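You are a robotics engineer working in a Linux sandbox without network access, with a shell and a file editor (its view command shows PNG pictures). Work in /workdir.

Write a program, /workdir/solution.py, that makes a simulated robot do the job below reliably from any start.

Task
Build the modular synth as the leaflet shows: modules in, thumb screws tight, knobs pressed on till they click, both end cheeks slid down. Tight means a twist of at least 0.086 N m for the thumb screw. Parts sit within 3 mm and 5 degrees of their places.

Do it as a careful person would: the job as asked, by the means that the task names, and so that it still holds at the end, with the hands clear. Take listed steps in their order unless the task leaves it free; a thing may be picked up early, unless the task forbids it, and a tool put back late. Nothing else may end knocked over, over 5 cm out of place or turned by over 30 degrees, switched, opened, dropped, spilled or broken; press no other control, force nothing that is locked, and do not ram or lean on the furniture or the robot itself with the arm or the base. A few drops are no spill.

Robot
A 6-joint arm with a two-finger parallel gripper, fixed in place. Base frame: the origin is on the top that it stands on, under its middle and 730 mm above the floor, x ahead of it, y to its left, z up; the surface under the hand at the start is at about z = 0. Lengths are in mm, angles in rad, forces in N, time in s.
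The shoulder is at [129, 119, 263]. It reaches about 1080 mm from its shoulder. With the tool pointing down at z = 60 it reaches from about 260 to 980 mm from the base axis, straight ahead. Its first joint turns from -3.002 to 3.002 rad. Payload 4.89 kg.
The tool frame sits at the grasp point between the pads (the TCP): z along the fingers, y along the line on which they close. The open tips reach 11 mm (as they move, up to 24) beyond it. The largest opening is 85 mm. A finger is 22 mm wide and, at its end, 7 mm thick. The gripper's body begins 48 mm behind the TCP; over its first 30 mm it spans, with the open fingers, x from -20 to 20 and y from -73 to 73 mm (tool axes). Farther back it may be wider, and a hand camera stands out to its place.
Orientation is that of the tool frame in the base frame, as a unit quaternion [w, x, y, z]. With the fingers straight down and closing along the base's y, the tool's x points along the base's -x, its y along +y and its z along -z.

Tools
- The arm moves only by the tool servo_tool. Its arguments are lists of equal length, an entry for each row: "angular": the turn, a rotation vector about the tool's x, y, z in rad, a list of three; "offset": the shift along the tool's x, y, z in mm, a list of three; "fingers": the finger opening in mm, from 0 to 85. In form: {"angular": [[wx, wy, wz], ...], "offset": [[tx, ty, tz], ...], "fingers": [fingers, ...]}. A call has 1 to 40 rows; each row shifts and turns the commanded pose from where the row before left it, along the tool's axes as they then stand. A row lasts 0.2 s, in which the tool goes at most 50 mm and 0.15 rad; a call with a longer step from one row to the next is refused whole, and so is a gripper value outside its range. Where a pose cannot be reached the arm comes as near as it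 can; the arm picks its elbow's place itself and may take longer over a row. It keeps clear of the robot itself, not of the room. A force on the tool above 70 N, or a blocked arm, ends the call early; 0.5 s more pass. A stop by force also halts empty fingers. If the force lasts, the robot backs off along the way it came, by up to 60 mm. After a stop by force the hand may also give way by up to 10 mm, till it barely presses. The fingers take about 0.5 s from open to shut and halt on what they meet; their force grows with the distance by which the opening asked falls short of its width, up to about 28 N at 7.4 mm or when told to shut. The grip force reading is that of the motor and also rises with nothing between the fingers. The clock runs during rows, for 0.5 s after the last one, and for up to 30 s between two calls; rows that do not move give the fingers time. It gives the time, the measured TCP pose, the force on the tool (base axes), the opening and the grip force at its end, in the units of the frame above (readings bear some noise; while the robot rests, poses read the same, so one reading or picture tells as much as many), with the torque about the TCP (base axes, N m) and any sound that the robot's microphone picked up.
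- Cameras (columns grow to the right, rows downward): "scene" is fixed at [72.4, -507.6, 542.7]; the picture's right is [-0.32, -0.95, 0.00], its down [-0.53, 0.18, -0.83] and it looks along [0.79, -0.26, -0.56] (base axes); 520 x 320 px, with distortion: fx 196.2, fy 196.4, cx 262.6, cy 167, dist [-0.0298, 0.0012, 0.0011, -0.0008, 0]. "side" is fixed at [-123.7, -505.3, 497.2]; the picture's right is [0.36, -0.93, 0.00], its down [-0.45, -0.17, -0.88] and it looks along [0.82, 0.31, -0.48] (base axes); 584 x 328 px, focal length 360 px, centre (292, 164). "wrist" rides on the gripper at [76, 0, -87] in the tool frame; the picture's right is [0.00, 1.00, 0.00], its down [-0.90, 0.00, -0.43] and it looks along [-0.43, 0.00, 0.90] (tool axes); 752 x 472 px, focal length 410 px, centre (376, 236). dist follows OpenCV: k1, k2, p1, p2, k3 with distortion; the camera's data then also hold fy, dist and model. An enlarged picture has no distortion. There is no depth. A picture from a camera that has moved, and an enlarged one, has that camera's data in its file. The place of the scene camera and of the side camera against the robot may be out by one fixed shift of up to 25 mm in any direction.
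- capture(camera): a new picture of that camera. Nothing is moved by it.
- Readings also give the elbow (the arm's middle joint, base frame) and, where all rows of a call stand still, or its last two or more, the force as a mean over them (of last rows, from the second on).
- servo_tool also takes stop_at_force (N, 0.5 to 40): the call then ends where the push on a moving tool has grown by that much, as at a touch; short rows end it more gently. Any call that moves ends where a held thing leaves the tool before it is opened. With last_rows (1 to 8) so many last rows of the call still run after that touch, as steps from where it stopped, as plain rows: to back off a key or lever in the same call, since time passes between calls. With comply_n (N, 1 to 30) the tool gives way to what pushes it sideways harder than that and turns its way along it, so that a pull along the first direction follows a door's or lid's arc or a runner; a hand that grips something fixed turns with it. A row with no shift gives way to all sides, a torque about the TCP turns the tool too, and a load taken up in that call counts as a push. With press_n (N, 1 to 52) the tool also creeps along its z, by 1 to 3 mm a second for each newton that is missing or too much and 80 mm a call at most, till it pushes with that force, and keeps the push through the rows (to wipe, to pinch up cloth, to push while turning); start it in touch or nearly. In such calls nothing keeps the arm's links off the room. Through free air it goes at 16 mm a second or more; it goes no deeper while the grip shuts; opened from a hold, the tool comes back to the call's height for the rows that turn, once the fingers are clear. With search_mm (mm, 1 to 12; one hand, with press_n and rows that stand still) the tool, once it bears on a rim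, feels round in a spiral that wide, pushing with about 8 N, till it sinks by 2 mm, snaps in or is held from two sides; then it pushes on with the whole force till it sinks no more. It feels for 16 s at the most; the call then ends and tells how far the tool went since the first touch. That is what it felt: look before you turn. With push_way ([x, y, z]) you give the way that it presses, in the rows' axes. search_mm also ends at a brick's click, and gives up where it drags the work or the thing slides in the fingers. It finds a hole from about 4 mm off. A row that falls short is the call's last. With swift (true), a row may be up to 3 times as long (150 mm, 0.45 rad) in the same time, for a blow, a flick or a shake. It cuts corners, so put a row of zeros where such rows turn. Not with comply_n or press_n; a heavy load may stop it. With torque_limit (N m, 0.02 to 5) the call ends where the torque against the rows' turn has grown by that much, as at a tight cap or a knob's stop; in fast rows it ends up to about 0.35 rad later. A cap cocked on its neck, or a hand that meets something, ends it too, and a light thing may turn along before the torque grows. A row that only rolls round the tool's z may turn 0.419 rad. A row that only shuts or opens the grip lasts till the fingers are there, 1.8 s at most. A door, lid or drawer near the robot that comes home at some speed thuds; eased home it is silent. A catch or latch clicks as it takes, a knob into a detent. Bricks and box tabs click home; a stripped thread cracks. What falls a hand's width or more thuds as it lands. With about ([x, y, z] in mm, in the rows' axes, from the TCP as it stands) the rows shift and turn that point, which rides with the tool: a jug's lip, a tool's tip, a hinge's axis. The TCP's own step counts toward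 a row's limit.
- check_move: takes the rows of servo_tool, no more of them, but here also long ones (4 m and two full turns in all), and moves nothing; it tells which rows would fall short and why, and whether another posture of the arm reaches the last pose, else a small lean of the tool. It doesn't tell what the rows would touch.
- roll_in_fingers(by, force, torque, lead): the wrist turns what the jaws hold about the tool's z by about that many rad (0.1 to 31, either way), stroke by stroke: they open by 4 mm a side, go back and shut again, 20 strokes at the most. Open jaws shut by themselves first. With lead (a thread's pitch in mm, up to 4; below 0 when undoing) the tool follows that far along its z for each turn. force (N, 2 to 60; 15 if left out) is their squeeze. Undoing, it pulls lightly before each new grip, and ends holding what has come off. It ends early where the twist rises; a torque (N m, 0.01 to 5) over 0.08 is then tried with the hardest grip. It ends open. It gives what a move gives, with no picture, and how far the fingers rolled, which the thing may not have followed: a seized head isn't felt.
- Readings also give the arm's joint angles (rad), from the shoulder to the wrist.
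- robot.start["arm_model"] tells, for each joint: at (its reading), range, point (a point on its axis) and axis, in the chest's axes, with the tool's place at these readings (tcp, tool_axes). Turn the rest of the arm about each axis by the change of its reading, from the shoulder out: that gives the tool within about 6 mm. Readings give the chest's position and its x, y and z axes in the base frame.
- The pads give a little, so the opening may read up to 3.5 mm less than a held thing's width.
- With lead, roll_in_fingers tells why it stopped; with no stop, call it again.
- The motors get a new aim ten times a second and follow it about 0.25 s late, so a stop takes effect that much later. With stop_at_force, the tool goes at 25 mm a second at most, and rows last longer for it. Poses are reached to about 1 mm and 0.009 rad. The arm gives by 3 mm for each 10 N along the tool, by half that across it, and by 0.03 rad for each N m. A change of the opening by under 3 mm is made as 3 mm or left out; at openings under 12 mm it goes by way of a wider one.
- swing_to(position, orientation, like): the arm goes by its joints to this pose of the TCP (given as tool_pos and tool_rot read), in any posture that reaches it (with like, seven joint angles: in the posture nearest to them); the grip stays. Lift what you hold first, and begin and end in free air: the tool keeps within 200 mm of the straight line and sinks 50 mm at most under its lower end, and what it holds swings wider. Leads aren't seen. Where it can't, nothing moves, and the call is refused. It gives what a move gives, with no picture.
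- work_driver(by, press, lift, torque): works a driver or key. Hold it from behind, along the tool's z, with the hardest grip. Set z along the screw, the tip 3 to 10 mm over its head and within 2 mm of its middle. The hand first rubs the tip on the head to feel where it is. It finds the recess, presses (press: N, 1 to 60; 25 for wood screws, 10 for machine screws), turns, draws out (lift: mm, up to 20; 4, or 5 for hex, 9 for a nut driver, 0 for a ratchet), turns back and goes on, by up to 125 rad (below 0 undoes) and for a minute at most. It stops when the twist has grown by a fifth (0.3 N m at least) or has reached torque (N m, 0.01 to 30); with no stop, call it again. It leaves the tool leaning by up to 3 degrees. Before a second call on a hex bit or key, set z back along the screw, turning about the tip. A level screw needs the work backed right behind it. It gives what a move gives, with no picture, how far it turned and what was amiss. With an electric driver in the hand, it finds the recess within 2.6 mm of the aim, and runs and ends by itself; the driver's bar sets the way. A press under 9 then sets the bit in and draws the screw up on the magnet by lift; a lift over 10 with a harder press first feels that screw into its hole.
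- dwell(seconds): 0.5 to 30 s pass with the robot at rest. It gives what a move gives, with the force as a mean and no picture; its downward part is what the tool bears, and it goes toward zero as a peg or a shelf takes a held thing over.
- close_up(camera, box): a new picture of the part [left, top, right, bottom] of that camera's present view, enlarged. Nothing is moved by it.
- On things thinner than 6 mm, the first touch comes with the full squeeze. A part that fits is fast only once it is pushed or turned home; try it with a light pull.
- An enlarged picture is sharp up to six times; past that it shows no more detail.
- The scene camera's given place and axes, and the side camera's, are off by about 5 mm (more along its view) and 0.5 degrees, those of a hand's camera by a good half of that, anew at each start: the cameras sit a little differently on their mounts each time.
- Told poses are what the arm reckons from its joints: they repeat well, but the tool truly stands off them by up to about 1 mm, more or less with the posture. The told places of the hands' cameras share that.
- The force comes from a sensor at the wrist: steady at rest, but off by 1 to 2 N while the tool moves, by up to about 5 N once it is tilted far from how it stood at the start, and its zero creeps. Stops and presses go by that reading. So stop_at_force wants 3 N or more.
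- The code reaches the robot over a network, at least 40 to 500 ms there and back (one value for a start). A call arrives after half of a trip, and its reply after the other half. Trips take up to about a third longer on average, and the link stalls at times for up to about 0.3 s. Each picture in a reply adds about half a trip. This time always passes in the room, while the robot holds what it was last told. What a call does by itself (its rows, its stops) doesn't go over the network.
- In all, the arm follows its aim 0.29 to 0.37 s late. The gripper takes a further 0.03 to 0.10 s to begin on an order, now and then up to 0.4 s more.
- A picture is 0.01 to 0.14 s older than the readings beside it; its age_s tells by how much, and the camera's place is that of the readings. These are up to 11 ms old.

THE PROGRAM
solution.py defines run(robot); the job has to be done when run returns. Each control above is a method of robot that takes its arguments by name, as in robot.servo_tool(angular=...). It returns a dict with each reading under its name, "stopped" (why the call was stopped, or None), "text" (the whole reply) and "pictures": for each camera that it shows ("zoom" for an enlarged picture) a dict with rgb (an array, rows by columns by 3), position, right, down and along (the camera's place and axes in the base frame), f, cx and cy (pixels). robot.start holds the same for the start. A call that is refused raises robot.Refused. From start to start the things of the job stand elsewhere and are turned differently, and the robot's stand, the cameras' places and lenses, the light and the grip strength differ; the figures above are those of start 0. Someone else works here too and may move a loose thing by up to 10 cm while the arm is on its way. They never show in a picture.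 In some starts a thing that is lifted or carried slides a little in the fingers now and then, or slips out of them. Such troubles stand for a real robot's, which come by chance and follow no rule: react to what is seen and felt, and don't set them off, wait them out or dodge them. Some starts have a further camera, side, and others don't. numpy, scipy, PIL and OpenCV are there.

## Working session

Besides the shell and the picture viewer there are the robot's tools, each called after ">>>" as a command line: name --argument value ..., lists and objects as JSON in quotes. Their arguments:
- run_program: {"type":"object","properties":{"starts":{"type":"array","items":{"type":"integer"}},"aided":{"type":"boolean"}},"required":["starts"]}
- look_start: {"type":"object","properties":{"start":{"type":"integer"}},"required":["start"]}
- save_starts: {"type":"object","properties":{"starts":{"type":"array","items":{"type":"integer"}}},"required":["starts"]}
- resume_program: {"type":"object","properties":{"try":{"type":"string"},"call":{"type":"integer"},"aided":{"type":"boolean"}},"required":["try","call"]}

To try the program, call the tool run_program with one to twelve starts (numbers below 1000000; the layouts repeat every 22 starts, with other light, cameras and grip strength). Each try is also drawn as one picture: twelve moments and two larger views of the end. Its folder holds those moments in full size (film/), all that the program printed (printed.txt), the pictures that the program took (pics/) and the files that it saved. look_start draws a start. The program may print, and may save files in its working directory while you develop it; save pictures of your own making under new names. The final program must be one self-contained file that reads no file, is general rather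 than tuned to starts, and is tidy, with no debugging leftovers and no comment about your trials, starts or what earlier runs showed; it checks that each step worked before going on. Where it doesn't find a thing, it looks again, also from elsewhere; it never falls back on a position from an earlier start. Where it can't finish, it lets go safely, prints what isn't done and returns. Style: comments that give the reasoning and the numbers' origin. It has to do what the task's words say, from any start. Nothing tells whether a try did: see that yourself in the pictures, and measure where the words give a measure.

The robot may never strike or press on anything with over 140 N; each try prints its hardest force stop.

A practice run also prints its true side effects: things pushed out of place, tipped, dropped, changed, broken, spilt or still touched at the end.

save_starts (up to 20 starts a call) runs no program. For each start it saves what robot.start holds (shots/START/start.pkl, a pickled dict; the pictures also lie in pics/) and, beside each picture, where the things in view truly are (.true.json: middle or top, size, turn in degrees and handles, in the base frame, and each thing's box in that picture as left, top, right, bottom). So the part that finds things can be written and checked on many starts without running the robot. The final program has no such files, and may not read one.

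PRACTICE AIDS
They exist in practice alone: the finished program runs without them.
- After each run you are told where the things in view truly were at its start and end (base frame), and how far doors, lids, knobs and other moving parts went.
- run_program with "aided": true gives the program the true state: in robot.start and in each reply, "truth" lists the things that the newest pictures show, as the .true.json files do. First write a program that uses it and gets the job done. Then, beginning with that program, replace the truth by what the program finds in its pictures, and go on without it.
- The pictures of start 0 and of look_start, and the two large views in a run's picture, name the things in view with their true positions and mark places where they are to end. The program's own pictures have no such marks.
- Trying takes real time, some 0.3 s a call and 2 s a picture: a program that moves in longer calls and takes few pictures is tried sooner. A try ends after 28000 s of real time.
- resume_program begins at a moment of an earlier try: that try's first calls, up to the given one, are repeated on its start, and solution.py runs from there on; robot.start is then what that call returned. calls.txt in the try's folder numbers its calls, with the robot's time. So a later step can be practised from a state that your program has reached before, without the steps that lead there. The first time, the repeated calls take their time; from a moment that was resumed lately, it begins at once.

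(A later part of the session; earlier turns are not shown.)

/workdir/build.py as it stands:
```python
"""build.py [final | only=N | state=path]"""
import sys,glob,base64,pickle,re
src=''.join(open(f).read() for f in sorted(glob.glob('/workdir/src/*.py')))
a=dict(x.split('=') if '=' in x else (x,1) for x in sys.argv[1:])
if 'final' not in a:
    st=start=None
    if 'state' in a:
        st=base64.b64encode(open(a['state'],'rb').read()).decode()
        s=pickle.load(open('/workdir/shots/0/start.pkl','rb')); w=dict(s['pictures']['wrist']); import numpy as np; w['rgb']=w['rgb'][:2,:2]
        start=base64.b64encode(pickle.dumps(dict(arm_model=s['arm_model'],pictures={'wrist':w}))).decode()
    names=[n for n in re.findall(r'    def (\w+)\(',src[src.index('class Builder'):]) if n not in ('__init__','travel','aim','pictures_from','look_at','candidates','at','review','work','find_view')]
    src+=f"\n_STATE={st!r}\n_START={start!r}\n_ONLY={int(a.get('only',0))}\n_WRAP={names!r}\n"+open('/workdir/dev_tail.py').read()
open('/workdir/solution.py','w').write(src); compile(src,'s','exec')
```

>>> run_program --starts '[1,2,3,4,5,6,7,8,9,10,11,12]' --aided true

```text
start 1: the program ran to its end; ended at 2167 s after 635 calls; force stops 0; side effects: none; picture: runs/023_start1/film.png
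truly, at the start (base frame, mm): synth skiff middle [702.0, -131.0, 30.0], turned 22.0 degrees; oscillator module middle [514.0, -254.0, 24.0], turned -174.0 degrees; filter module middle [1065.0, -177.0, 24.0], turned -21.0 degrees; envelope module middle [425.0, -258.0, 24.0], turned -179.0 degrees; amplifier module middle [900.0, -227.0, 24.0], turned 167.0 degrees; wooden end cheek middle [955.0, -428.0, 28.0], turned -100.0 degrees; wooden end cheek middle [395.0, -546.0, 28.0], turned 134.0 degrees; thumb screw middle [852.0, -448.0, 8.0], turned -30.0 degrees; thumb screw middle [786.0, -340.0, 8.0], turned 111.0 degrees; thumb screw middle [648.0, -364.0, 8.0], turned 13.0 degrees; thumb screw middle [421.0, -417.0, 8.0], turned 19.0 degrees; red knob middle [984.0, -490.0, 9.0], turned 73.0 degrees; red knob middle [509.0, -145.0, 9.0], turned -50.0 degrees; yellow knob middle [741.0, -364.0, 9.0], turned -164.0 degrees; yellow knob middle [587.0, -463.0, 9.0], turned -78.0 degrees; blue knob middle [846.0, -399.0, 9.0], turned -118.0 degrees
truly, at the end (base frame, mm): synth skiff middle [700.0, -130.0, 30.0], turned 23.0 degrees; oscillator module middle [629.0, -161.0, 50.0], turned 23.0 degrees; filter module middle [676.0, -141.0, 50.0], turned 23.0 degrees; envelope module middle [724.0, -121.0, 50.0], turned 23.0 degrees; amplifier module middle [771.0, -101.0, 50.0], turned 23.0 degrees; wooden end cheek middle [594.0, -175.0, 35.0], turned -157.0 degrees; wooden end cheek middle [807.0, -85.0, 35.0], turned 23.0 degrees; thumb screw middle [606.0, -106.0, 56.0], turned 16.0 degrees; thumb screw middle [701.0, -66.0, 56.0], turned 78.0 degrees; thumb screw middle [748.0, -46.0, 56.0], turned 85.0 degrees; thumb screw middle [654.0, -86.0, 56.0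], turned 135.0 degrees; red knob middle [639.0, -184.0, 66.0], turned -127.0 degrees; red knob middle [620.0, -138.0, 66.0], turned -89.0 degrees; yellow knob middle [686.0, -164.0, 66.0], turned 175.0 degrees; yellow knob middle [666.0, -118.0, 66.0], turned -99.0 degrees; blue knob middle [714.0, -98.0, 66.0], turned -155.0 degrees
filter module: the fingers closed to 0 mm on the filter, not to 12
front red knob: the fingers closed to 0 mm on the red knob, not to 19
right cheek: no cheek was found that the hand can get at
right cheek: no cheek was found that the hand can get at
right cheek: no cheek was found that the hand can get at
The synth is built.
calls 635 pics 212 t 2166 real 2954 cpu 137 from 18:31

start 2: the program ran to its end; ended at 2090 s after 668 calls; force stops 0; side effects: none; picture: runs/023_start2/film.png
truly, at the start (base frame, mm): synth skiff middle [649.0, -302.0, 30.0], turned -179.0 degrees; oscillator module middle [452.0, -313.0, 24.0], turned 168.0 degrees; filter module middle [986.0, -248.0, 24.0], turned -157.0 degrees; envelope module middle [323.0, -137.0, 24.0], turned 157.0 degrees; amplifier module middle [780.0, -53.0, 24.0], turned -124.0 degrees; wooden end cheek middle [835.0, -421.0, 28.0], turned -99.0 degrees; wooden end cheek middle [356.0, -456.0, 28.0], turned -96.0 degrees; thumb screw middle [825.0, -210.0, 8.0], turned -168.0 degrees; thumb screw middle [474.0, -412.0, 8.0], turned -37.0 degrees; thumb screw middle [370.0, -496.0, 8.0], turned -170.0 degrees; red knob middle [830.0, -371.0, 9.0], turned 135.0 degrees; red knob middle [485.0, -74.0, 9.0], turned -54.0 degrees; yellow knob middle [642.0, -119.0, 9.0], turned 158.0 degrees; yellow knob middle [444.0, -209.0, 9.0], turned -16.0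 degrees; blue knob middle [865.0, -212.0, 9.0], turned 177.0 degrees; blue knob middle [324.0, -293.0, 9.0], turned -31.0 degrees
truly, at the end (base frame, mm): synth skiff middle [648.0, -303.0, 30.0], turned -179.0 degrees; oscillator module middle [726.0, -302.0, 50.0], turned -179.0 degrees; filter module middle [674.0, -302.0, 50.0], turned -179.0 degrees; envelope module middle [623.0, -303.0, 50.0], turned -179.0 degrees; amplifier module middle [571.0, -303.0, 50.0], turned -179.0 degrees; wooden end cheek middle [764.0, -302.0, 35.0], turned 1.0 degrees; wooden end cheek middle [533.0, -304.0, 35.0], turned -179.0 degrees; thumb screw middle [572.0, -363.0, 56.0], turned -114.0 degrees; thumb screw middle [623.0, -362.0, 56.0], turned -138.0 degrees; thumb screw middle [675.0, -362.0, 56.0], turned -116.0 degrees; thumb screw middle [726.0, -361.0, 56.0], turned -145.0 degrees; red knob middle [726.0, -277.0, 66.0], turned 134.0 degrees; red knob middle [726.0, -327.0, 66.0], turned -115.0 degrees; yellow knob middle [674.0, -327.0, 66.0], turned 100.0 degrees; yellow knob middle [674.0, -277.0, 66.0], turned -62.0 degrees; blue knob middle [624.0, -328.0, 66.0], turned 118.0 degrees
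thumb screw of the envelope: the thumb screw of the envelope does not go in
thumb screw of the envelope: the thumb screw of the envelope does not go in
The synth is built.
calls 668 pics 189 t 2090 real 2981 cpu 110 from 18:31

start 3: the program ran to its end; ended at 1787 s after 532 calls; force stops 0; side effects: none; picture: runs/023_start3/film.png
truly, at the start (base frame, mm): synth skiff middle [612.0, -115.0, 30.0], turned -105.0 degrees; oscillator module middle [466.0, -229.0, 24.0], turned 175.0 degrees; filter module middle [948.0, -327.0, 24.0], turned 178.0 degrees; envelope module middle [375.0, -258.0, 24.0], turned -179.0 degrees; amplifier module middle [792.0, -282.0, 24.0], turned -19.0 degrees; wooden end cheek middle [917.0, -531.0, 28.0], turned 175.0 degrees; wooden end cheek middle [427.0, -421.0, 28.0], turned -106.0 degrees; thumb screw middle [799.0, -385.0, 8.0], turned 126.0 degrees; thumb screw middle [799.0, -156.0, 8.0], turned 3.0 degrees; thumb screw middle [506.0, -345.0, 8.0], turned 43.0 degrees; thumb screw middle [336.0, -363.0, 8.0], turned -172.0 degrees; red knob middle [875.0, -332.0, 9.0], turned -51.0 degrees; red knob middle [523.0, -454.0, 9.0], turned -121.0 degrees; yellow knob middle [1014.0, -362.0, 9.0], turned 59.0 degrees; yellow knob middle [397.0, -351.0, 9.0], turned 17.0 degrees; blue knob middle [911.0, -419.0, 9.0], turned -90.0 degrees
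truly, at the end (base frame, mm): synth skiff middle [612.0, -116.0, 30.0], turned -105.0 degrees; oscillator module middle [633.0, -41.0, 50.0], turned -105.0 degrees; filter module middle [618.0, -90.0, 50.0], turned -105.0 degrees; envelope module middle [605.0, -141.0, 50.0], turned -105.0 degrees; amplifier module middle [592.0, -190.0, 50.0], turned -105.0 degrees; wooden end cheek middle [642.0, -4.0, 35.0], turned 75.0 degrees; wooden end cheek middle [581.0, -227.0, 35.0], turned -105.0 degrees; thumb screw middle [689.0, -57.0, 56.0], turned 147.0 degrees; thumb screw middle [662.0, -156.0, 56.0], turned 98.0 degrees; thumb screw middle [675.0, -106.0, 56.0], turned 148.0 degrees; thumb screw middle [648.0, -206.0, 56.0], turned -36.0 degrees; red knob middle [657.0, -47.0, 66.0], turned -38.0 degrees; red knob middle [608.0, -34.0, 66.0], turned -77.0 degrees; yellow knob middle [594.0, -84.0, 66.0], turned 75.0 degrees; yellow knob middle [642.0, -97.0, 66.0], turned 63.0 degrees; blue knob middle [629.0, -147.0, 66.0], turned -76.0 degrees
The synth is built.
calls 532 pics 154 t 1786 real 2451 cpu 75 from 18:31

start 4: the program ran to its end; ended at 1670 s after 508 calls; force stops 0; side effects: none; picture: runs/023_start4/film.png
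truly, at the start (base frame, mm): synth skiff middle [640.0, -249.0, 30.0], turned 179.0 degrees; oscillator module middle [441.0, -241.0, 24.0], turned 179.0 degrees; filter module middle [920.0, -62.0, 24.0], turned -141.0 degrees; envelope module middle [325.0, -208.0, 24.0], turned -179.0 degrees; amplifier module middle [844.0, -212.0, 24.0], turned -176.0 degrees; wooden end cheek middle [798.0, -371.0, 28.0], turned -102.0 degrees; wooden end cheek middle [388.0, -413.0, 28.0], turned -91.0 degrees; thumb screw middle [547.0, -89.0, 8.0], turned -30.0 degrees; thumb screw middle [306.0, -109.0, 8.0], turned -59.0 degrees; red knob middle [591.0, -124.0, 9.0], turned -157.0 degrees; red knob middle [436.0, -367.0, 9.0], turned 139.0 degrees; yellow knob middle [924.0, -459.0, 9.0], turned 97.0 degrees; yellow knob middle [478.0, -365.0, 9.0], turned 34.0 degrees; blue knob middle [1014.0, -339.0, 9.0], turned -94.0 degrees; blue knob middle [485.0, -134.0, 9.0], turned -132.0 degrees; white knob middle [927.0, -291.0, 9.0], turned 173.0 degrees
truly, at the end (base frame, mm): synth skiff middle [640.0, -249.0, 30.0], turned 178.0 degrees; oscillator module middle [717.0, -251.0, 50.0], turned 178.0 degrees; filter module middle [665.0, -250.0, 50.0], turned 178.0 degrees; envelope module middle [614.0, -248.0, 50.0], turned 178.0 degrees; amplifier module middle [563.0, -247.0, 50.0], turned 179.0 degrees; wooden end cheek middle [755.0, -253.0, 35.0], turned -2.0 degrees; wooden end cheek middle [524.0, -246.0, 35.0], turned 179.0 degrees; thumb screw middle [612.0, -308.0, 56.0], turned -91.0 degrees; thumb screw middle [561.0, -306.0, 56.0], turned -86.0 degrees; thumb screw middle [664.0, -309.0, 56.0], turned 46.0 degrees; thumb screw middle [715.0, -311.0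, 56.0], turned -119.0 degrees; red knob middle [718.0, -226.0, 66.0], turned 142.0 degrees; red knob middle [717.0, -276.0, 66.0], turned 141.0 degrees; yellow knob middle [664.0, -275.0, 66.0], turned 35.0 degrees; yellow knob middle [666.0, -225.0, 66.0], turned -59.0 degrees; blue knob middle [613.0, -273.0, 66.0], turned -172.0 degrees
The synth is built.
calls 508 pics 149 t 1670 real 2309 cpu 73 from 18:32

start 5: the program ran to its end; ended at 1853 s after 577 calls; force stops 0; side effects: none; picture: runs/023_start5/film.png
truly, at the start (base frame, mm): synth skiff middle [636.0, -117.0, 30.0], turned 28.0 degrees; oscillator module middle [419.0, -180.0, 24.0], turned 170.0 degrees; filter module middle [970.0, -105.0, 24.0], turned -6.0 degrees; envelope module middle [327.0, -189.0, 24.0], turned -176.0 degrees; amplifier module middle [843.0, -193.0, 24.0], turned -178.0 degrees; wooden end cheek middle [891.0, -368.0, 28.0], turned 56.0 degrees; wooden end cheek middle [345.0, -393.0, 28.0], turned -87.0 degrees; thumb screw middle [783.0, -400.0, 8.0], turned 17.0 degrees; thumb screw middle [459.0, -332.0, 8.0], turned -49.0 degrees; thumb screw middle [503.0, -293.0, 8.0], turned 134.0 degrees; red knob middle [777.0, -302.0, 9.0], turned 24.0 degrees; red knob middle [222.0, -366.0, 9.0], turned 178.0 degrees; yellow knob middle [839.0, -289.0, 9.0], turned 123.0 degrees; yellow knob middle [258.0, -316.0, 9.0], turned 9.0 degrees; blue knob middle [886.0, -95.0, 9.0], turned -133.0 degrees; blue knob middle [347.0, -283.0, 9.0], turned -97.0 degrees
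truly, at the end (base frame, mm): synth skiff middle [634.0, -114.0, 30.0], turned 28.0 degrees; oscillator module middle [567.0, -150.0, 50.0], turned 28.0 degrees; filter module middle [612.0, -126.0, 50.0], turned 28.0 degrees; envelope module middle [657.0, -102.0, 50.0], turned 28.0 degrees; amplifier module middle [703.0, -77.0, 50.0], turned 28.0 degrees; wooden end cheek middle [532.0, -168.0, 35.0], turned -152.0 degrees; wooden end cheek middle [736.0, -59.0, 35.0], turned 28.0 degrees; thumb screw middle [629.0, -49.0, 56.0], turned 122.0 degrees; thumb screw middle [674.0, -25.0, 56.0], turned 89.0 degrees; thumb screw middle [584.0, -74.0, 56.0], turned 91.0 degrees; thumb screw middle [538.0, -98.0, 56.0], turned -61.0 degrees; red knob middle [578.0, -172.0, 66.0], turned -3.0 degrees; red knob middle [555.0, -128.0, 66.0], turned 146.0 degrees; yellow knob middle [624.0, -148.0, 66.0], turned 106.0 degrees; yellow knob middle [600.0, -104.0, 66.0], turned -7.0 degrees; blue knob middle [646.0, -80.0, 66.0], turned -179.0 degrees
filter module: there is no free way for the arm
filter module: there is no free way for the arm
filter module: there is no free way for the arm
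filter module: there is no free way for the arm
The synth is built.
calls 577 pics 189 t 1853 real 2509 cpu 159 from 18:32

start 6: the program ran to its end; ended at 2135 s after 680 calls; force stops 0; side effects: none; picture: runs/023_start6/film.png
truly, at the start (base frame, mm): synth skiff middle [540.0, -285.0, 30.0], turned -179.0 degrees; oscillator module middle [361.0, -251.0, 24.0], turned 169.0 degrees; filter module middle [933.0, -334.0, 24.0], turned 8.0 degrees; envelope module middle [260.0, -276.0, 24.0], turned 164.0 degrees; amplifier module middle [769.0, -280.0, 24.0], turned 100.0 degrees; wooden end cheek middle [802.0, -448.0, 28.0], turned -90.0 degrees; wooden end cheek middle [335.0, -438.0, 28.0], turned -90.0 degrees; thumb screw middle [804.0, -366.0, 8.0], turned -128.0 degrees; thumb screw middle [760.0, -410.0, 8.0], turned -98.0 degrees; thumb screw middle [357.0, -500.0, 8.0], turned -92.0 degrees; thumb screw middle [423.0, -548.0, 8.0], turned -102.0 degrees; red knob middle [790.0, -209.0, 9.0], turned -52.0 degrees; red knob middle [179.0, -438.0, 9.0], turned 140.0 degrees; yellow knob middle [787.0, -49.0, 9.0], turned -72.0 degrees; yellow knob middle [546.0, -139.0, 9.0], turned 124.0 degrees; blue knob middle [861.0, -368.0, 9.0], turned 133.0 degrees
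truly, at the end (base frame, mm): synth skiff middle [539.0, -285.0, 30.0], turned -179.0 degrees; oscillator module middle [616.0, -284.0, 50.0], turned -179.0 degrees; filter module middle [565.0, -284.0, 50.0], turned -180.0 degrees; envelope module middle [513.0, -285.0, 50.0], turned -179.0 degrees; amplifier module middle [461.0, -286.0, 50.0], turned -179.0 degrees; wooden end cheek middle [423.0, -286.0, 35.0], turned -179.0 degrees; wooden end cheek middle [654.0, -284.0, 35.0], turned 1.0 degrees; thumb screw middle [514.0, -344.0, 56.0], turned -140.0 degrees; thumb screw middle [565.0, -344.0, 56.0], turned -119.0 degrees; thumb screw middle [616.0, -343.0, 56.0], turned -118.0 degrees; thumb screw middle [462.0, -345.0, 56.0], turned 41.0 degrees; red knob middle [616.0, -309.0, 66.0], turned -111.0 degrees; red knob middle [616.0, -259.0, 66.0], turned 65.0 degrees; yellow knob middle [564.0, -259.0, 66.0], turned -149.0 degrees; yellow knob middle [565.0, -309.0, 66.0], turned 64.0 degrees; blue knob middle [513.0, -310.0, 66.0], turned 73.0 degrees
envelope module: the fingers closed to 0 mm on the envelope, not to 12
thumb screw of the filter: the screw left the fingers
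thumb screw of the filter: the screw left the fingers
right cheek: no cheek was found that the hand can get at
right cheek: no cheek was found that the hand can get at
The synth is built.
calls 680 pics 216 t 2135 real 2806 cpu 162 from 18:31

start 7: the program ran to its end; ended at 1785 s after 524 calls; force stops 0; side effects: none; picture: runs/023_start7/film.png
truly, at the start (base frame, mm): synth skiff middle [675.0, -262.0, 30.0], turned -180.0 degrees; oscillator module middle [455.0, -195.0, 24.0], turned 163.0 degrees; filter module middle [958.0, -147.0, 24.0], turned -172.0 degrees; envelope module middle [365.0, -27.0, 24.0], turned -154.0 degrees; amplifier module middle [791.0, -80.0, 24.0], turned 171.0 degrees; wooden end cheek middle [927.0, -370.0, 28.0], turned -82.0 degrees; wooden end cheek middle [464.0, -374.0, 28.0], turned 121.0 degrees; thumb screw middle [859.0, -291.0, 8.0], turned 27.0 degrees; thumb screw middle [354.0, -250.0, 8.0], turned 12.0 degrees; thumb screw middle [578.0, -89.0, 8.0], turned -153.0 degrees; red knob middle [1010.0, -443.0, 9.0], turned 152.0 degrees; red knob middle [338.0, -186.0, 9.0], turned 102.0 degrees; yellow knob middle [827.0, -187.0, 9.0], turned -120.0 degrees; yellow knob middle [428.0, -301.0, 9.0], turned -104.0 degrees; blue knob middle [870.0, -164.0, 9.0], turned 128.0 degrees; blue knob middle [279.0, -373.0, 9.0], turned -102.0 degrees
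truly, at the end (base frame, mm): synth skiff middle [674.0, -264.0, 30.0], turned 180.0 degrees; oscillator module middle [752.0, -265.0, 50.0], turned 180.0 degrees; filter module middle [700.0, -264.0, 50.0], turned 179.0 degrees; envelope module middle [648.0, -264.0, 50.0], turned 180.0 degrees; amplifier module middle [597.0, -263.0, 50.0], turned 179.0 degrees; wooden end cheek middle [790.0, -264.0, 35.0], turned 0.0 degrees; wooden end cheek middle [559.0, -263.0, 35.0], turned 179.0 degrees; thumb screw middle [596.0, -322.0, 56.0], turned -92.0 degrees; thumb screw middle [751.0, -323.0, 56.0], turned -104.0 degrees; thumb screw middle [699.0, -323.0, 56.0], turned -116.0 degrees; thumb screw middle [648.0, -322.0, 56.0], turned 109.0 degrees; red knob middle [752.0, -240.0, 66.0], turned -75.0 degrees; red knob middle [751.0, -290.0, 66.0], turned 40.0 degrees; yellow knob middle [700.0, -239.0, 66.0], turned 179.0 degrees; yellow knob middle [700.0, -289.0, 66.0], turned -135.0 degrees; blue knob middle [648.0, -289.0, 66.0], turned 54.0 degrees
The synth is built.
calls 524 pics 151 t 1784 real 2438 cpu 76 from 18:32

start 8: the program ran to its end; ended at 2116 s after 668 calls; force stops 0; side effects: none; picture: runs/023_start8/film.png
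truly, at the start (base frame, mm): synth skiff middle [610.0, -283.0, 30.0], turned 180.0 degrees; oscillator module middle [416.0, -171.0, 24.0], turned 1.0 degrees; filter module middle [961.0, -211.0, 24.0], turned -3.0 degrees; envelope module middle [313.0, -246.0, 24.0], turned -161.0 degrees; amplifier module middle [580.0, -116.0, 24.0], turned 91.0 degrees; wooden end cheek middle [818.0, -445.0, 28.0], turned -89.0 degrees; wooden end cheek middle [354.0, -401.0, 28.0], turned -117.0 degrees; thumb screw middle [808.0, -331.0, 8.0], turned 19.0 degrees; thumb screw middle [493.0, -174.0, 8.0], turned 90.0 degrees; thumb screw middle [441.0, -334.0, 8.0], turned 86.0 degrees; red knob middle [404.0, -305.0, 9.0], turned 108.0 degrees; yellow knob middle [770.0, -397.0, 9.0], turned -165.0 degrees; yellow knob middle [251.0, -462.0, 9.0], turned 170.0 degrees; blue knob middle [904.0, -305.0, 9.0], turned -44.0 degrees; blue knob middle [464.0, -457.0, 9.0], turned 117.0 degrees; white knob middle [799.0, -288.0, 9.0], turned -43.0 degrees
truly, at the end (base frame, mm): synth skiff middle [610.0, -284.0, 30.0], turned 179.0 degrees; oscillator module middle [688.0, -285.0, 50.0], turned 180.0 degrees; filter module middle [636.0, -284.0, 50.0], turned 179.0 degrees; envelope module middle [585.0, -283.0, 50.0], turned 179.0 degrees; amplifier module middle [533.0, -283.0, 50.0], turned 179.0 degrees; wooden end cheek middle [726.0, -285.0, 35.0], turned -1.0 degrees; wooden end cheek middle [495.0, -283.0, 35.0], turned 180.0 degrees; thumb screw middle [532.0, -342.0, 56.0], turned -116.0 degrees; thumb screw middle [584.0, -342.0, 56.0], turned -142.0 degrees; thumb screw middle [635.0, -343.0, 56.0], turned -102.0 degrees; thumb screw middle [686.0, -344.0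, 56.0], turned -85.0 degrees; red knob middle [688.0, -260.0, 66.0], turned 28.0 degrees; red knob middle [687.0, -310.0, 66.0], turned 79.0 degrees; yellow knob middle [637.0, -259.0, 66.0], turned 165.0 degrees; yellow knob middle [636.0, -309.0, 66.0], turned -56.0 degrees; blue knob middle [584.0, -308.0, 66.0], turned -98.0 degrees
amplifier module: the fingers closed to 0 mm on the amplifier, not to 12
thumb screw of the oscillator: the thumb screw of the oscillator does not go in
thumb screw of the amplifier: the screw left the fingers
rear blue knob: the blue knob left the fingers
The synth is built.
calls 668 pics 204 t 2116 real 2788 cpu 137 from 18:31

start 9: the program ran to its end; ended at 1983 s after 644 calls; force stops 0; side effects: none; picture: runs/023_start9/film.png
truly, at the start (base frame, mm): synth skiff middle [586.0, -146.0, 30.0], turned -102.0 degrees; oscillator module middle [354.0, -139.0, 24.0], turned -154.0 degrees; filter module middle [852.0, -159.0, 24.0], turned -7.0 degrees; envelope module middle [238.0, -182.0, 24.0], turned 2.0 degrees; amplifier module middle [776.0, -215.0, 24.0], turned -180.0 degrees; wooden end cheek middle [830.0, -324.0, 28.0], turned -82.0 degrees; wooden end cheek middle [359.0, -356.0, 28.0], turned -95.0 degrees; thumb screw middle [705.0, -255.0, 8.0], turned 94.0 degrees; thumb screw middle [565.0, -311.0, 8.0], turned 42.0 degrees; thumb screw middle [535.0, -368.0, 20.0], turned 0.0 degrees; thumb screw middle [315.0, -239.0, 8.0], turned -107.0 degrees; red knob middle [926.0, -390.0, 9.0], turned 167.0 degrees; red knob middle [296.0, -292.0, 9.0], turned -61.0 degrees; yellow knob middle [886.0, -385.0, 9.0], turned -126.0 degrees; yellow knob middle [242.0, -448.0, 9.0], turned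 -127.0 degrees; blue knob middle [930.0, -240.0, 9.0], turned -42.0 degrees
truly, at the end (base frame, mm): synth skiff middle [587.0, -145.0, 30.0], turned -101.0 degrees; oscillator module middle [601.0, -70.0, 50.0], turned -101.0 degrees; filter module middle [592.0, -120.0, 50.0], turned -101.0 degrees; envelope module middle [583.0, -170.0, 50.0], turned -101.0 degrees; amplifier module middle [573.0, -221.0, 50.0], turned -101.0 degrees; wooden end cheek middle [609.0, -32.0, 35.0], turned 79.0 degrees; wooden end cheek middle [565.0, -259.0, 35.0], turned -100.0 degrees; thumb screw middle [659.0, -80.0, 56.0], turned 134.0 degrees; thumb screw middle [640.0, -181.0, 56.0], turned -54.0 degrees; thumb screw middle [630.0, -232.0, 56.0], turned -9.0 degrees; thumb screw middle [650.0, -131.0, 56.0], turned 138.0 degrees; red knob middle [577.0, -65.0, 66.0], turned -176.0 degrees; red knob middle [626.0, -75.0, 66.0], turned -26.0 degrees; yellow knob middle [568.0, -115.0, 66.0], turned -110.0 degrees; yellow knob middle [617.0, -125.0, 66.0], turned 90.0 degrees; blue knob middle [607.0, -175.0, 66.0], turned -22.0 degrees
thumb screw of the oscillator: the screw's tip does not find the panel
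thumb screw of the filter: the screw left the fingers
thumb screw of the envelope: the screw left the fingers
The synth is built.
calls 644 pics 197 t 1983 real 2748 cpu 129 from 18:31

start 10: the program ran to its end; ended at 1821 s after 507 calls; force stops 0; side effects: none; picture: runs/023_start10/film.png
truly, at the start (base frame, mm): synth skiff middle [710.0, -233.0, 30.0], turned 180.0 degrees; oscillator module middle [546.0, -50.0, 24.0], turned 8.0 degrees; filter module middle [1042.0, -115.0, 24.0], turned -72.0 degrees; envelope module middle [451.0, -143.0, 24.0], turned -179.0 degrees; amplifier module middle [1040.0, -260.0, 24.0], turned -69.0 degrees; wooden end cheek middle [910.0, -244.0, 28.0], turned 19.0 degrees; wooden end cheek middle [544.0, -349.0, 28.0], turned -93.0 degrees; thumb screw middle [759.0, -119.0, 8.0], turned -93.0 degrees; thumb screw middle [754.0, -382.0, 20.0], turned 0.0 degrees; thumb screw middle [543.0, -398.0, 8.0], turned -180.0 degrees; thumb screw middle [444.0, -388.0, 8.0], turned 76.0 degrees; red knob middle [828.0, -17.0, 9.0], turned 96.0 degrees; red knob middle [457.0, -475.0, 9.0], turned -19.0 degrees; yellow knob middle [1015.0, -374.0, 9.0], turned -112.0 degrees; yellow knob middle [523.0, -162.0, 9.0], turned -26.0 degrees; blue knob middle [893.0, -9.0, 9.0], turned 52.0 degrees
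truly, at the end (base frame, mm): synth skiff middle [709.0, -233.0, 30.0], turned 179.0 degrees; oscillator module middle [786.0, -235.0, 50.0], turned 179.0 degrees; filter module middle [735.0, -233.0, 50.0], turned 179.0 degrees; envelope module middle [683.0, -232.0, 50.0], turned 179.0 degrees; amplifier module middle [632.0, -232.0, 50.0], turned 179.0 degrees; wooden end cheek middle [593.0, -231.0, 35.0], turned 179.0 degrees; wooden end cheek middle [824.0, -236.0, 35.0], turned -1.0 degrees; thumb screw middle [682.0, -292.0, 56.0], turned -97.0 degrees; thumb screw middle [785.0, -294.0, 56.0], turned -7.0 degrees; thumb screw middle [631.0, -291.0, 56.0], turned -137.0 degrees; thumb screw middle [733.0, -293.0, 56.0], turned -121.0 degrees; red knob middle [787.0, -210.0, 66.0], turned 24.0 degrees; red knob middle [786.0, -260.0, 66.0], turned -51.0 degrees; yellow knob middle [735.0, -208.0, 66.0], turned 170.0 degrees; yellow knob middle [734.0, -258.0, 66.0], turned -87.0 degrees; blue knob middle [683.0, -257.0, 66.0], turned -26.0 degrees
right cheek: no cheek was found that the hand can get at
The synth is built.
calls 507 pics 156 t 1821 real 2383 cpu 81 from 18:32

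start 11: the program ran to its end; ended at 1862 s after 565 calls; force stops 0; side effects: none; picture: runs/023_start11/film.png
truly, at the start (base frame, mm): synth skiff middle [619.0, -252.0, 30.0], turned 178.0 degrees; oscillator module middle [401.0, -143.0, 24.0], turned -10.0 degrees; filter module middle [914.0, -229.0, 24.0], turned 3.0 degrees; envelope module middle [307.0, -204.0, 24.0], turned -179.0 degrees; amplifier module middle [828.0, -242.0, 24.0], turned 2.0 degrees; wooden end cheek middle [869.0, -378.0, 28.0], turned -136.0 degrees; wooden end cheek middle [333.0, -411.0, 28.0], turned 0.0 degrees; thumb screw middle [767.0, -409.0, 8.0], turned -2.0 degrees; thumb screw middle [391.0, -310.0, 8.0], turned 80.0 degrees; thumb screw middle [504.0, -57.0, 8.0], turned -177.0 degrees; red knob middle [805.0, -124.0, 9.0], turned 175.0 degrees; red knob middle [231.0, -400.0, 9.0], turned 123.0 degrees; yellow knob middle [655.0, -134.0, 9.0], turned 77.0 degrees; yellow knob middle [398.0, -375.0, 9.0], turned 14.0 degrees; blue knob middle [920.0, -475.0, 9.0], turned 144.0 degrees; blue knob middle [305.0, -312.0, 9.0], turned 169.0 degrees
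truly, at the end (base frame, mm): synth skiff middle [618.0, -254.0, 30.0], turned 177.0 degrees; oscillator module middle [695.0, -259.0, 50.0], turned 176.0 degrees; filter module middle [644.0, -255.0, 50.0], turned 177.0 degrees; envelope module middle [593.0, -252.0, 50.0], turned 177.0 degrees; amplifier module middle [541.0, -250.0, 50.0], turned 177.0 degrees; wooden end cheek middle [733.0, -261.0, 35.0], turned -3.0 degrees; wooden end cheek middle [503.0, -248.0, 35.0], turned 177.0 degrees; thumb screw middle [538.0, -308.0, 56.0], turned -139.0 degrees; thumb screw middle [589.0, -311.0, 56.0], turned -123.0 degrees; thumb screw middle [692.0, -317.0, 56.0], turned -111.0 degrees; thumb screw middle [640.0, -314.0, 56.0], turned 160.0 degrees; red knob middle [694.0, -284.0, 66.0], turned 97.0 degrees; red knob middle [697.0, -234.0, 66.0], turned 60.0 degrees; yellow knob middle [646.0, -230.0, 66.0], turned 26.0 degrees; yellow knob middle [643.0, -280.0, 66.0], turned -50.0 degrees; blue knob middle [594.0, -227.0, 66.0], turned -81.0 degrees
thumb screw of the amplifier: the screw left the fingers
The synth is built.
calls 565 pics 167 t 1862 real 2532 cpu 91 from 18:31

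start 12: the program ran to its end; ended at 1704 s after 471 calls; force stops 0; side effects: none; picture: runs/023_start12/film.png
truly, at the start (base frame, mm): synth skiff middle [569.0, -246.0, 30.0], turned -177.0 degrees; oscillator module middle [424.0, -37.0, 24.0], turned -48.0 degrees; filter module middle [903.0, -78.0, 24.0], turned 121.0 degrees; envelope module middle [253.0, -216.0, 24.0], turned 176.0 degrees; amplifier module middle [795.0, -273.0, 24.0], turned -170.0 degrees; wooden end cheek middle [875.0, -377.0, 28.0], turned -84.0 degrees; wooden end cheek middle [328.0, -349.0, 28.0], turned -53.0 degrees; thumb screw middle [784.0, -168.0, 8.0], turned -34.0 degrees; thumb screw middle [722.0, -378.0, 8.0], turned -168.0 degrees; thumb screw middle [567.0, -122.0, 8.0], turned 126.0 degrees; thumb screw middle [397.0, -268.0, 8.0], turned 92.0 degrees; red knob middle [899.0, -218.0, 9.0], turned 60.0 degrees; red knob middle [201.0, -398.0, 9.0], turned -124.0 degrees; yellow knob middle [904.0, -313.0, 9.0], turned 120.0 degrees; yellow knob middle [433.0, -373.0, 9.0], turned -1.0 degrees; blue knob middle [903.0, -453.0, 9.0], turned 61.0 degrees
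truly, at the end (base frame, mm): synth skiff middle [569.0, -247.0, 30.0], turned -178.0 degrees; oscillator module middle [646.0, -244.0, 50.0], turned -178.0 degrees; filter module middle [595.0, -246.0, 50.0], turned -178.0 degrees; envelope module middle [544.0, -247.0, 50.0], turned -178.0 degrees; amplifier module middle [491.0, -250.0, 50.0], turned -178.0 degrees; wooden end cheek middle [685.0, -243.0, 35.0], turned 2.0 degrees; wooden end cheek middle [454.0, -250.0, 35.0], turned -178.0 degrees; thumb screw middle [493.0, -308.0, 56.0], turned 43.0 degrees; thumb screw middle [545.0, -306.0, 56.0], turned -109.0 degrees; thumb screw middle [648.0, -303.0, 56.0], turned -115.0 degrees; thumb screw middle [596.0, -305.0, 56.0], turned -138.0 degrees; red knob middle [647.0, -269.0, 66.0], turned 2.0 degrees; red knob middle [646.0, -219.0, 66.0], turned 176.0 degrees; yellow knob middle [596.0, -271.0, 66.0], turned 93.0 degrees; yellow knob middle [594.0, -221.0, 66.0], turned -60.0 degrees; blue knob middle [544.0, -272.0, 66.0], turned 16.0 degrees
The synth is built.
calls 471 pics 143 t 1704 real 2314 cpu 72 from 18:31
```

```bash
cd /workdir && cp -r src v/src_023 && python build.py final && cp solution.py v/final_023.py && grep -n '!!!\|ODD' runs/023_start*/log.txt | cut -c1-170
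```

```text
runs/023_start1/log.txt:80:  57 p23     150      !!! Lost the fingers closed to 0 mm on the filter, not to 12
runs/023_start1/log.txt:641: 294 p92    1369      !!! Lost the fingers closed to 0 mm on the red knob, not to 19
runs/023_start1/log.txt:1253: 539 p169   1950    !!! Lost no cheek was found that the hand can get at
runs/023_start1/log.txt:1276: 564 p181   2002    !!! Lost no cheek was found that the hand can get at
runs/023_start1/log.txt:1299: 589 p193   2054    !!! Lost no cheek was found that the hand can get at
runs/023_start10/log.txt:1152: 461 p137   1705    !!! Lost no cheek was found that the hand can get at
runs/023_start11/log.txt:559: 251 p72    1018    !!! Lost the screw left the fingers
runs/023_start11/log.txt:564: 254 p73    1026    ODD thumb screw [450.0, -37.0, 12.0] 150.0 180
runs/023_start11/log.txt:606: 285 p85    1105     ODD thumb screw [599.0, 1.0, 12.0] -4.0 180
runs/023_start2/log.txt:528: 242 p68     846    !!! Trouble the thumb screw of the envelope does not go in
runs/023_start2/log.txt:533: 245 p69     855    ODD thumb screw [250.0, -94.0, 357.0] 159.0 68
runs/023_start2/log.txt:535: 247 p70     858    ODD thumb screw [429.0, -95.0, 355.0] 159.0 68
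runs/023_start2/log.txt:537: 249 p71     861    ODD thumb screw [608.0, -95.0, 354.0] 159.0 68
runs/023_start2/log.txt:539: 251 p72     863    ODD thumb screw [821.0, -76.0, 304.0] 161.0 51
runs/023_start2/log.txt:541: 253 p73     867    ODD thumb screw [777.0, -225.0, 287.0] 85.0 57
runs/023_start2/log.txt:543: 255 p74     871    ODD thumb screw [781.0, -375.0, 305.0] 160.0 51
runs/023_start2/log.txt:545: 257 p75     874    ODD thumb screw [598.0, -365.0, 356.0] 159.0 68
runs/023_start2/log.txt:547: 259 p76     877    ODD thumb screw [418.0, -365.0, 357.0] 159.0 68
runs/023_start2/log.txt:549: 261 p77     880    ODD thumb screw [239.0, -364.0, 356.0] 159.0 68
runs/023_start2/log.txt:551: 263 p78     884    ODD thumb screw [319.0, -134.0, 361.0] 57.0 62
runs/023_start2/log.txt:711: 336 p91    1045    !!! Trouble the thumb screw of the envelope does not go in
runs/023_start2/log.txt:716: 339 p92    1054    ODD thumb screw [319.0, -179.0, 358.0] 98.0 68
runs/023_start2/log.txt:718: 341 p93    1057    ODD thumb screw [499.0, -179.0, 356.0] 99.0 68
runs/023_start2/log.txt:720: 343 p94    1059    ODD thumb screw [679.0, -179.0, 356.0] 99.0 68
runs/023_start2/log.txt:722: 345 p95    1062    ODD thumb screw [889.0, -165.0, 306.0] 113.0 51
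runs/023_start2/log.txt:724: 347 p96    1066    ODD thumb screw [838.0, -296.0, 288.0] 35.0 56
runs/023_start2/log.txt:726: 349 p97    1070    ODD thumb screw [669.0, -449.0, 355.0] 99.0 68
runs/023_start2/log.txt:728: 351 p98    1072    ODD thumb screw [488.0, -449.0, 356.0] 99.0 68
runs/023_start2/log.txt:730: 353 p99    1075    ODD thumb screw [309.0, -449.0, 355.0] 99.0 68
runs/023_start2/log.txt:732: 355 p100   1080    ODD thumb screw [384.0, -201.0, 362.0] 1.0 62
runs/023_start5/log.txt:74:  51 p22     117      !!! Blocked there is no free way for the arm
runs/023_start5/log.txt:98:  74 p33     176      !!! Blocked there is no free way for the arm
runs/023_start5/log.txt:121:  95 p43     229      !!! Blocked there is no free way for the arm
runs/023_start5/log.txt:145: 118 p54     285      !!! Blocked there is no free way for the arm
runs/023_start6/log.txt:158:  98 p33     243     !!! Lost the fingers closed to 0 mm on the envelope, not to 12
runs/023_start6/log.txt:409: 213 p68     679    !!! Lost the screw left the fingers
runs/023_start6/log.txt:414: 216 p69     687    ODD thumb screw [563.0, -79.0, 6.0] -17.0 65
runs/023_start6/log.txt:450: 241 p79     750      !!! Lost the screw left the fingers
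runs/023_start6/log.txt:455: 244 p80     757    ODD thumb screw [371.0, -44.0, 12.0] 75.0 180
runs/023_start6/log.txt:595: 314 p101   1077     ODD thumb screw [416.0, -78.0, 12.0] -4.0 180
runs/023_start6/log.txt:713: 359 p112   1332     ODD thumb screw [465.0, -343.0, 106.0] 66.0 25
runs/023_start6/log.txt:1380: 609 p185   1984    !!! Lost no cheek was found that the hand can get at
runs/023_start6/log.txt:1404: 634 p197   2036    !!! Lost no cheek was found that the hand can get at
runs/023_start8/log.txt:167:  93 p35     224     !!! Lost the fingers closed to 0 mm on the amplifier, not to 12
runs/023_start8/log.txt:403: 212 p66     475    !!! Trouble the thumb screw of the oscillator does not go in
runs/023_start8/log.txt:408: 215 p67     483    ODD thumb screw [318.0, -179.0, 356.0] -160.0 67
runs/023_start8/log.txt:410: 217 p68     485    ODD thumb screw [499.0, -178.0, 356.0] -161.0 67
runs/023_start8/log.txt:412: 219 p69     488    ODD thumb screw [679.0, -179.0, 356.0] -161.0 67
runs/023_start8/log.txt:414: 221 p70     491    ODD thumb screw [889.0, -165.0, 307.0] -175.0 50
runs/023_start8/log.txt:416: 223 p71     494    ODD thumb screw [839.0, -296.0, 289.0] 115.0 56
runs/023_start8/log.txt:418: 225 p72     498    ODD thumb screw [669.0, -449.0, 357.0] -160.0 68
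runs/023_start8/log.txt:420: 227 p73     501    ODD thumb screw [489.0, -449.0, 356.0] -160.0 68
runs/023_start8/log.txt:422: 229 p74     504    ODD thumb screw [309.0, -449.0, 357.0] -160.0 68
runs/023_start8/log.txt:424: 231 p75     508    ODD thumb screw [384.0, -201.0, 361.0] 91.0 62
runs/023_start8/log.txt:722: 347 p102   1265     !!! Lost the screw left the fingers
runs/023_start8/log.txt:1114: 506 p150   1762    !!! Lost the blue knob left the fingers
runs/023_start9/log.txt:250: 125 p44     266     !!! Trouble the screw's tip does not find the panel
runs/023_start9/log.txt:255: 128 p45     274    ODD thumb screw [250.0, -96.0, 354.0] 28.0 12
runs/023_start9/log.txt:257: 130 p46     276    ODD thumb screw [430.0, -96.0, 354.0] 28.0 12
runs/023_start9/log.txt:259: 132 p47     278    ODD thumb screw [610.0, -96.0, 354.0] 28.0 12
runs/023_start9/log.txt:264: 140 p51     289    ODD thumb screw [599.0, -366.0, 354.0] 28.0 12
runs/023_start9/log.txt:266: 142 p52     291    ODD thumb screw [419.0, -366.0, 354.0] 28.0 12
runs/023_start9/log.txt:268: 144 p53     293    ODD thumb screw [239.0, -366.0, 355.0] 28.0 12
runs/023_start9/log.txt:283: 152 p55     332     ODD thumb screw [797.0, -37.0, 12.0] 13.0 180
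runs/023_start9/log.txt:415: 200 p67     597      !!! Lost the screw left the fingers
runs/023_start9/log.txt:581: 282 p90     923     ODD thumb screw [808.0, 16.0, 12.0] -143.0 180
runs/023_start9/log.txt:608: 293 p92     957     ODD thumb screw [805.0, 17.0, 12.0] 61.0 180
runs/023_start9/log.txt:652: 309 p95    1006     !!! Lost the screw left the fingers
```

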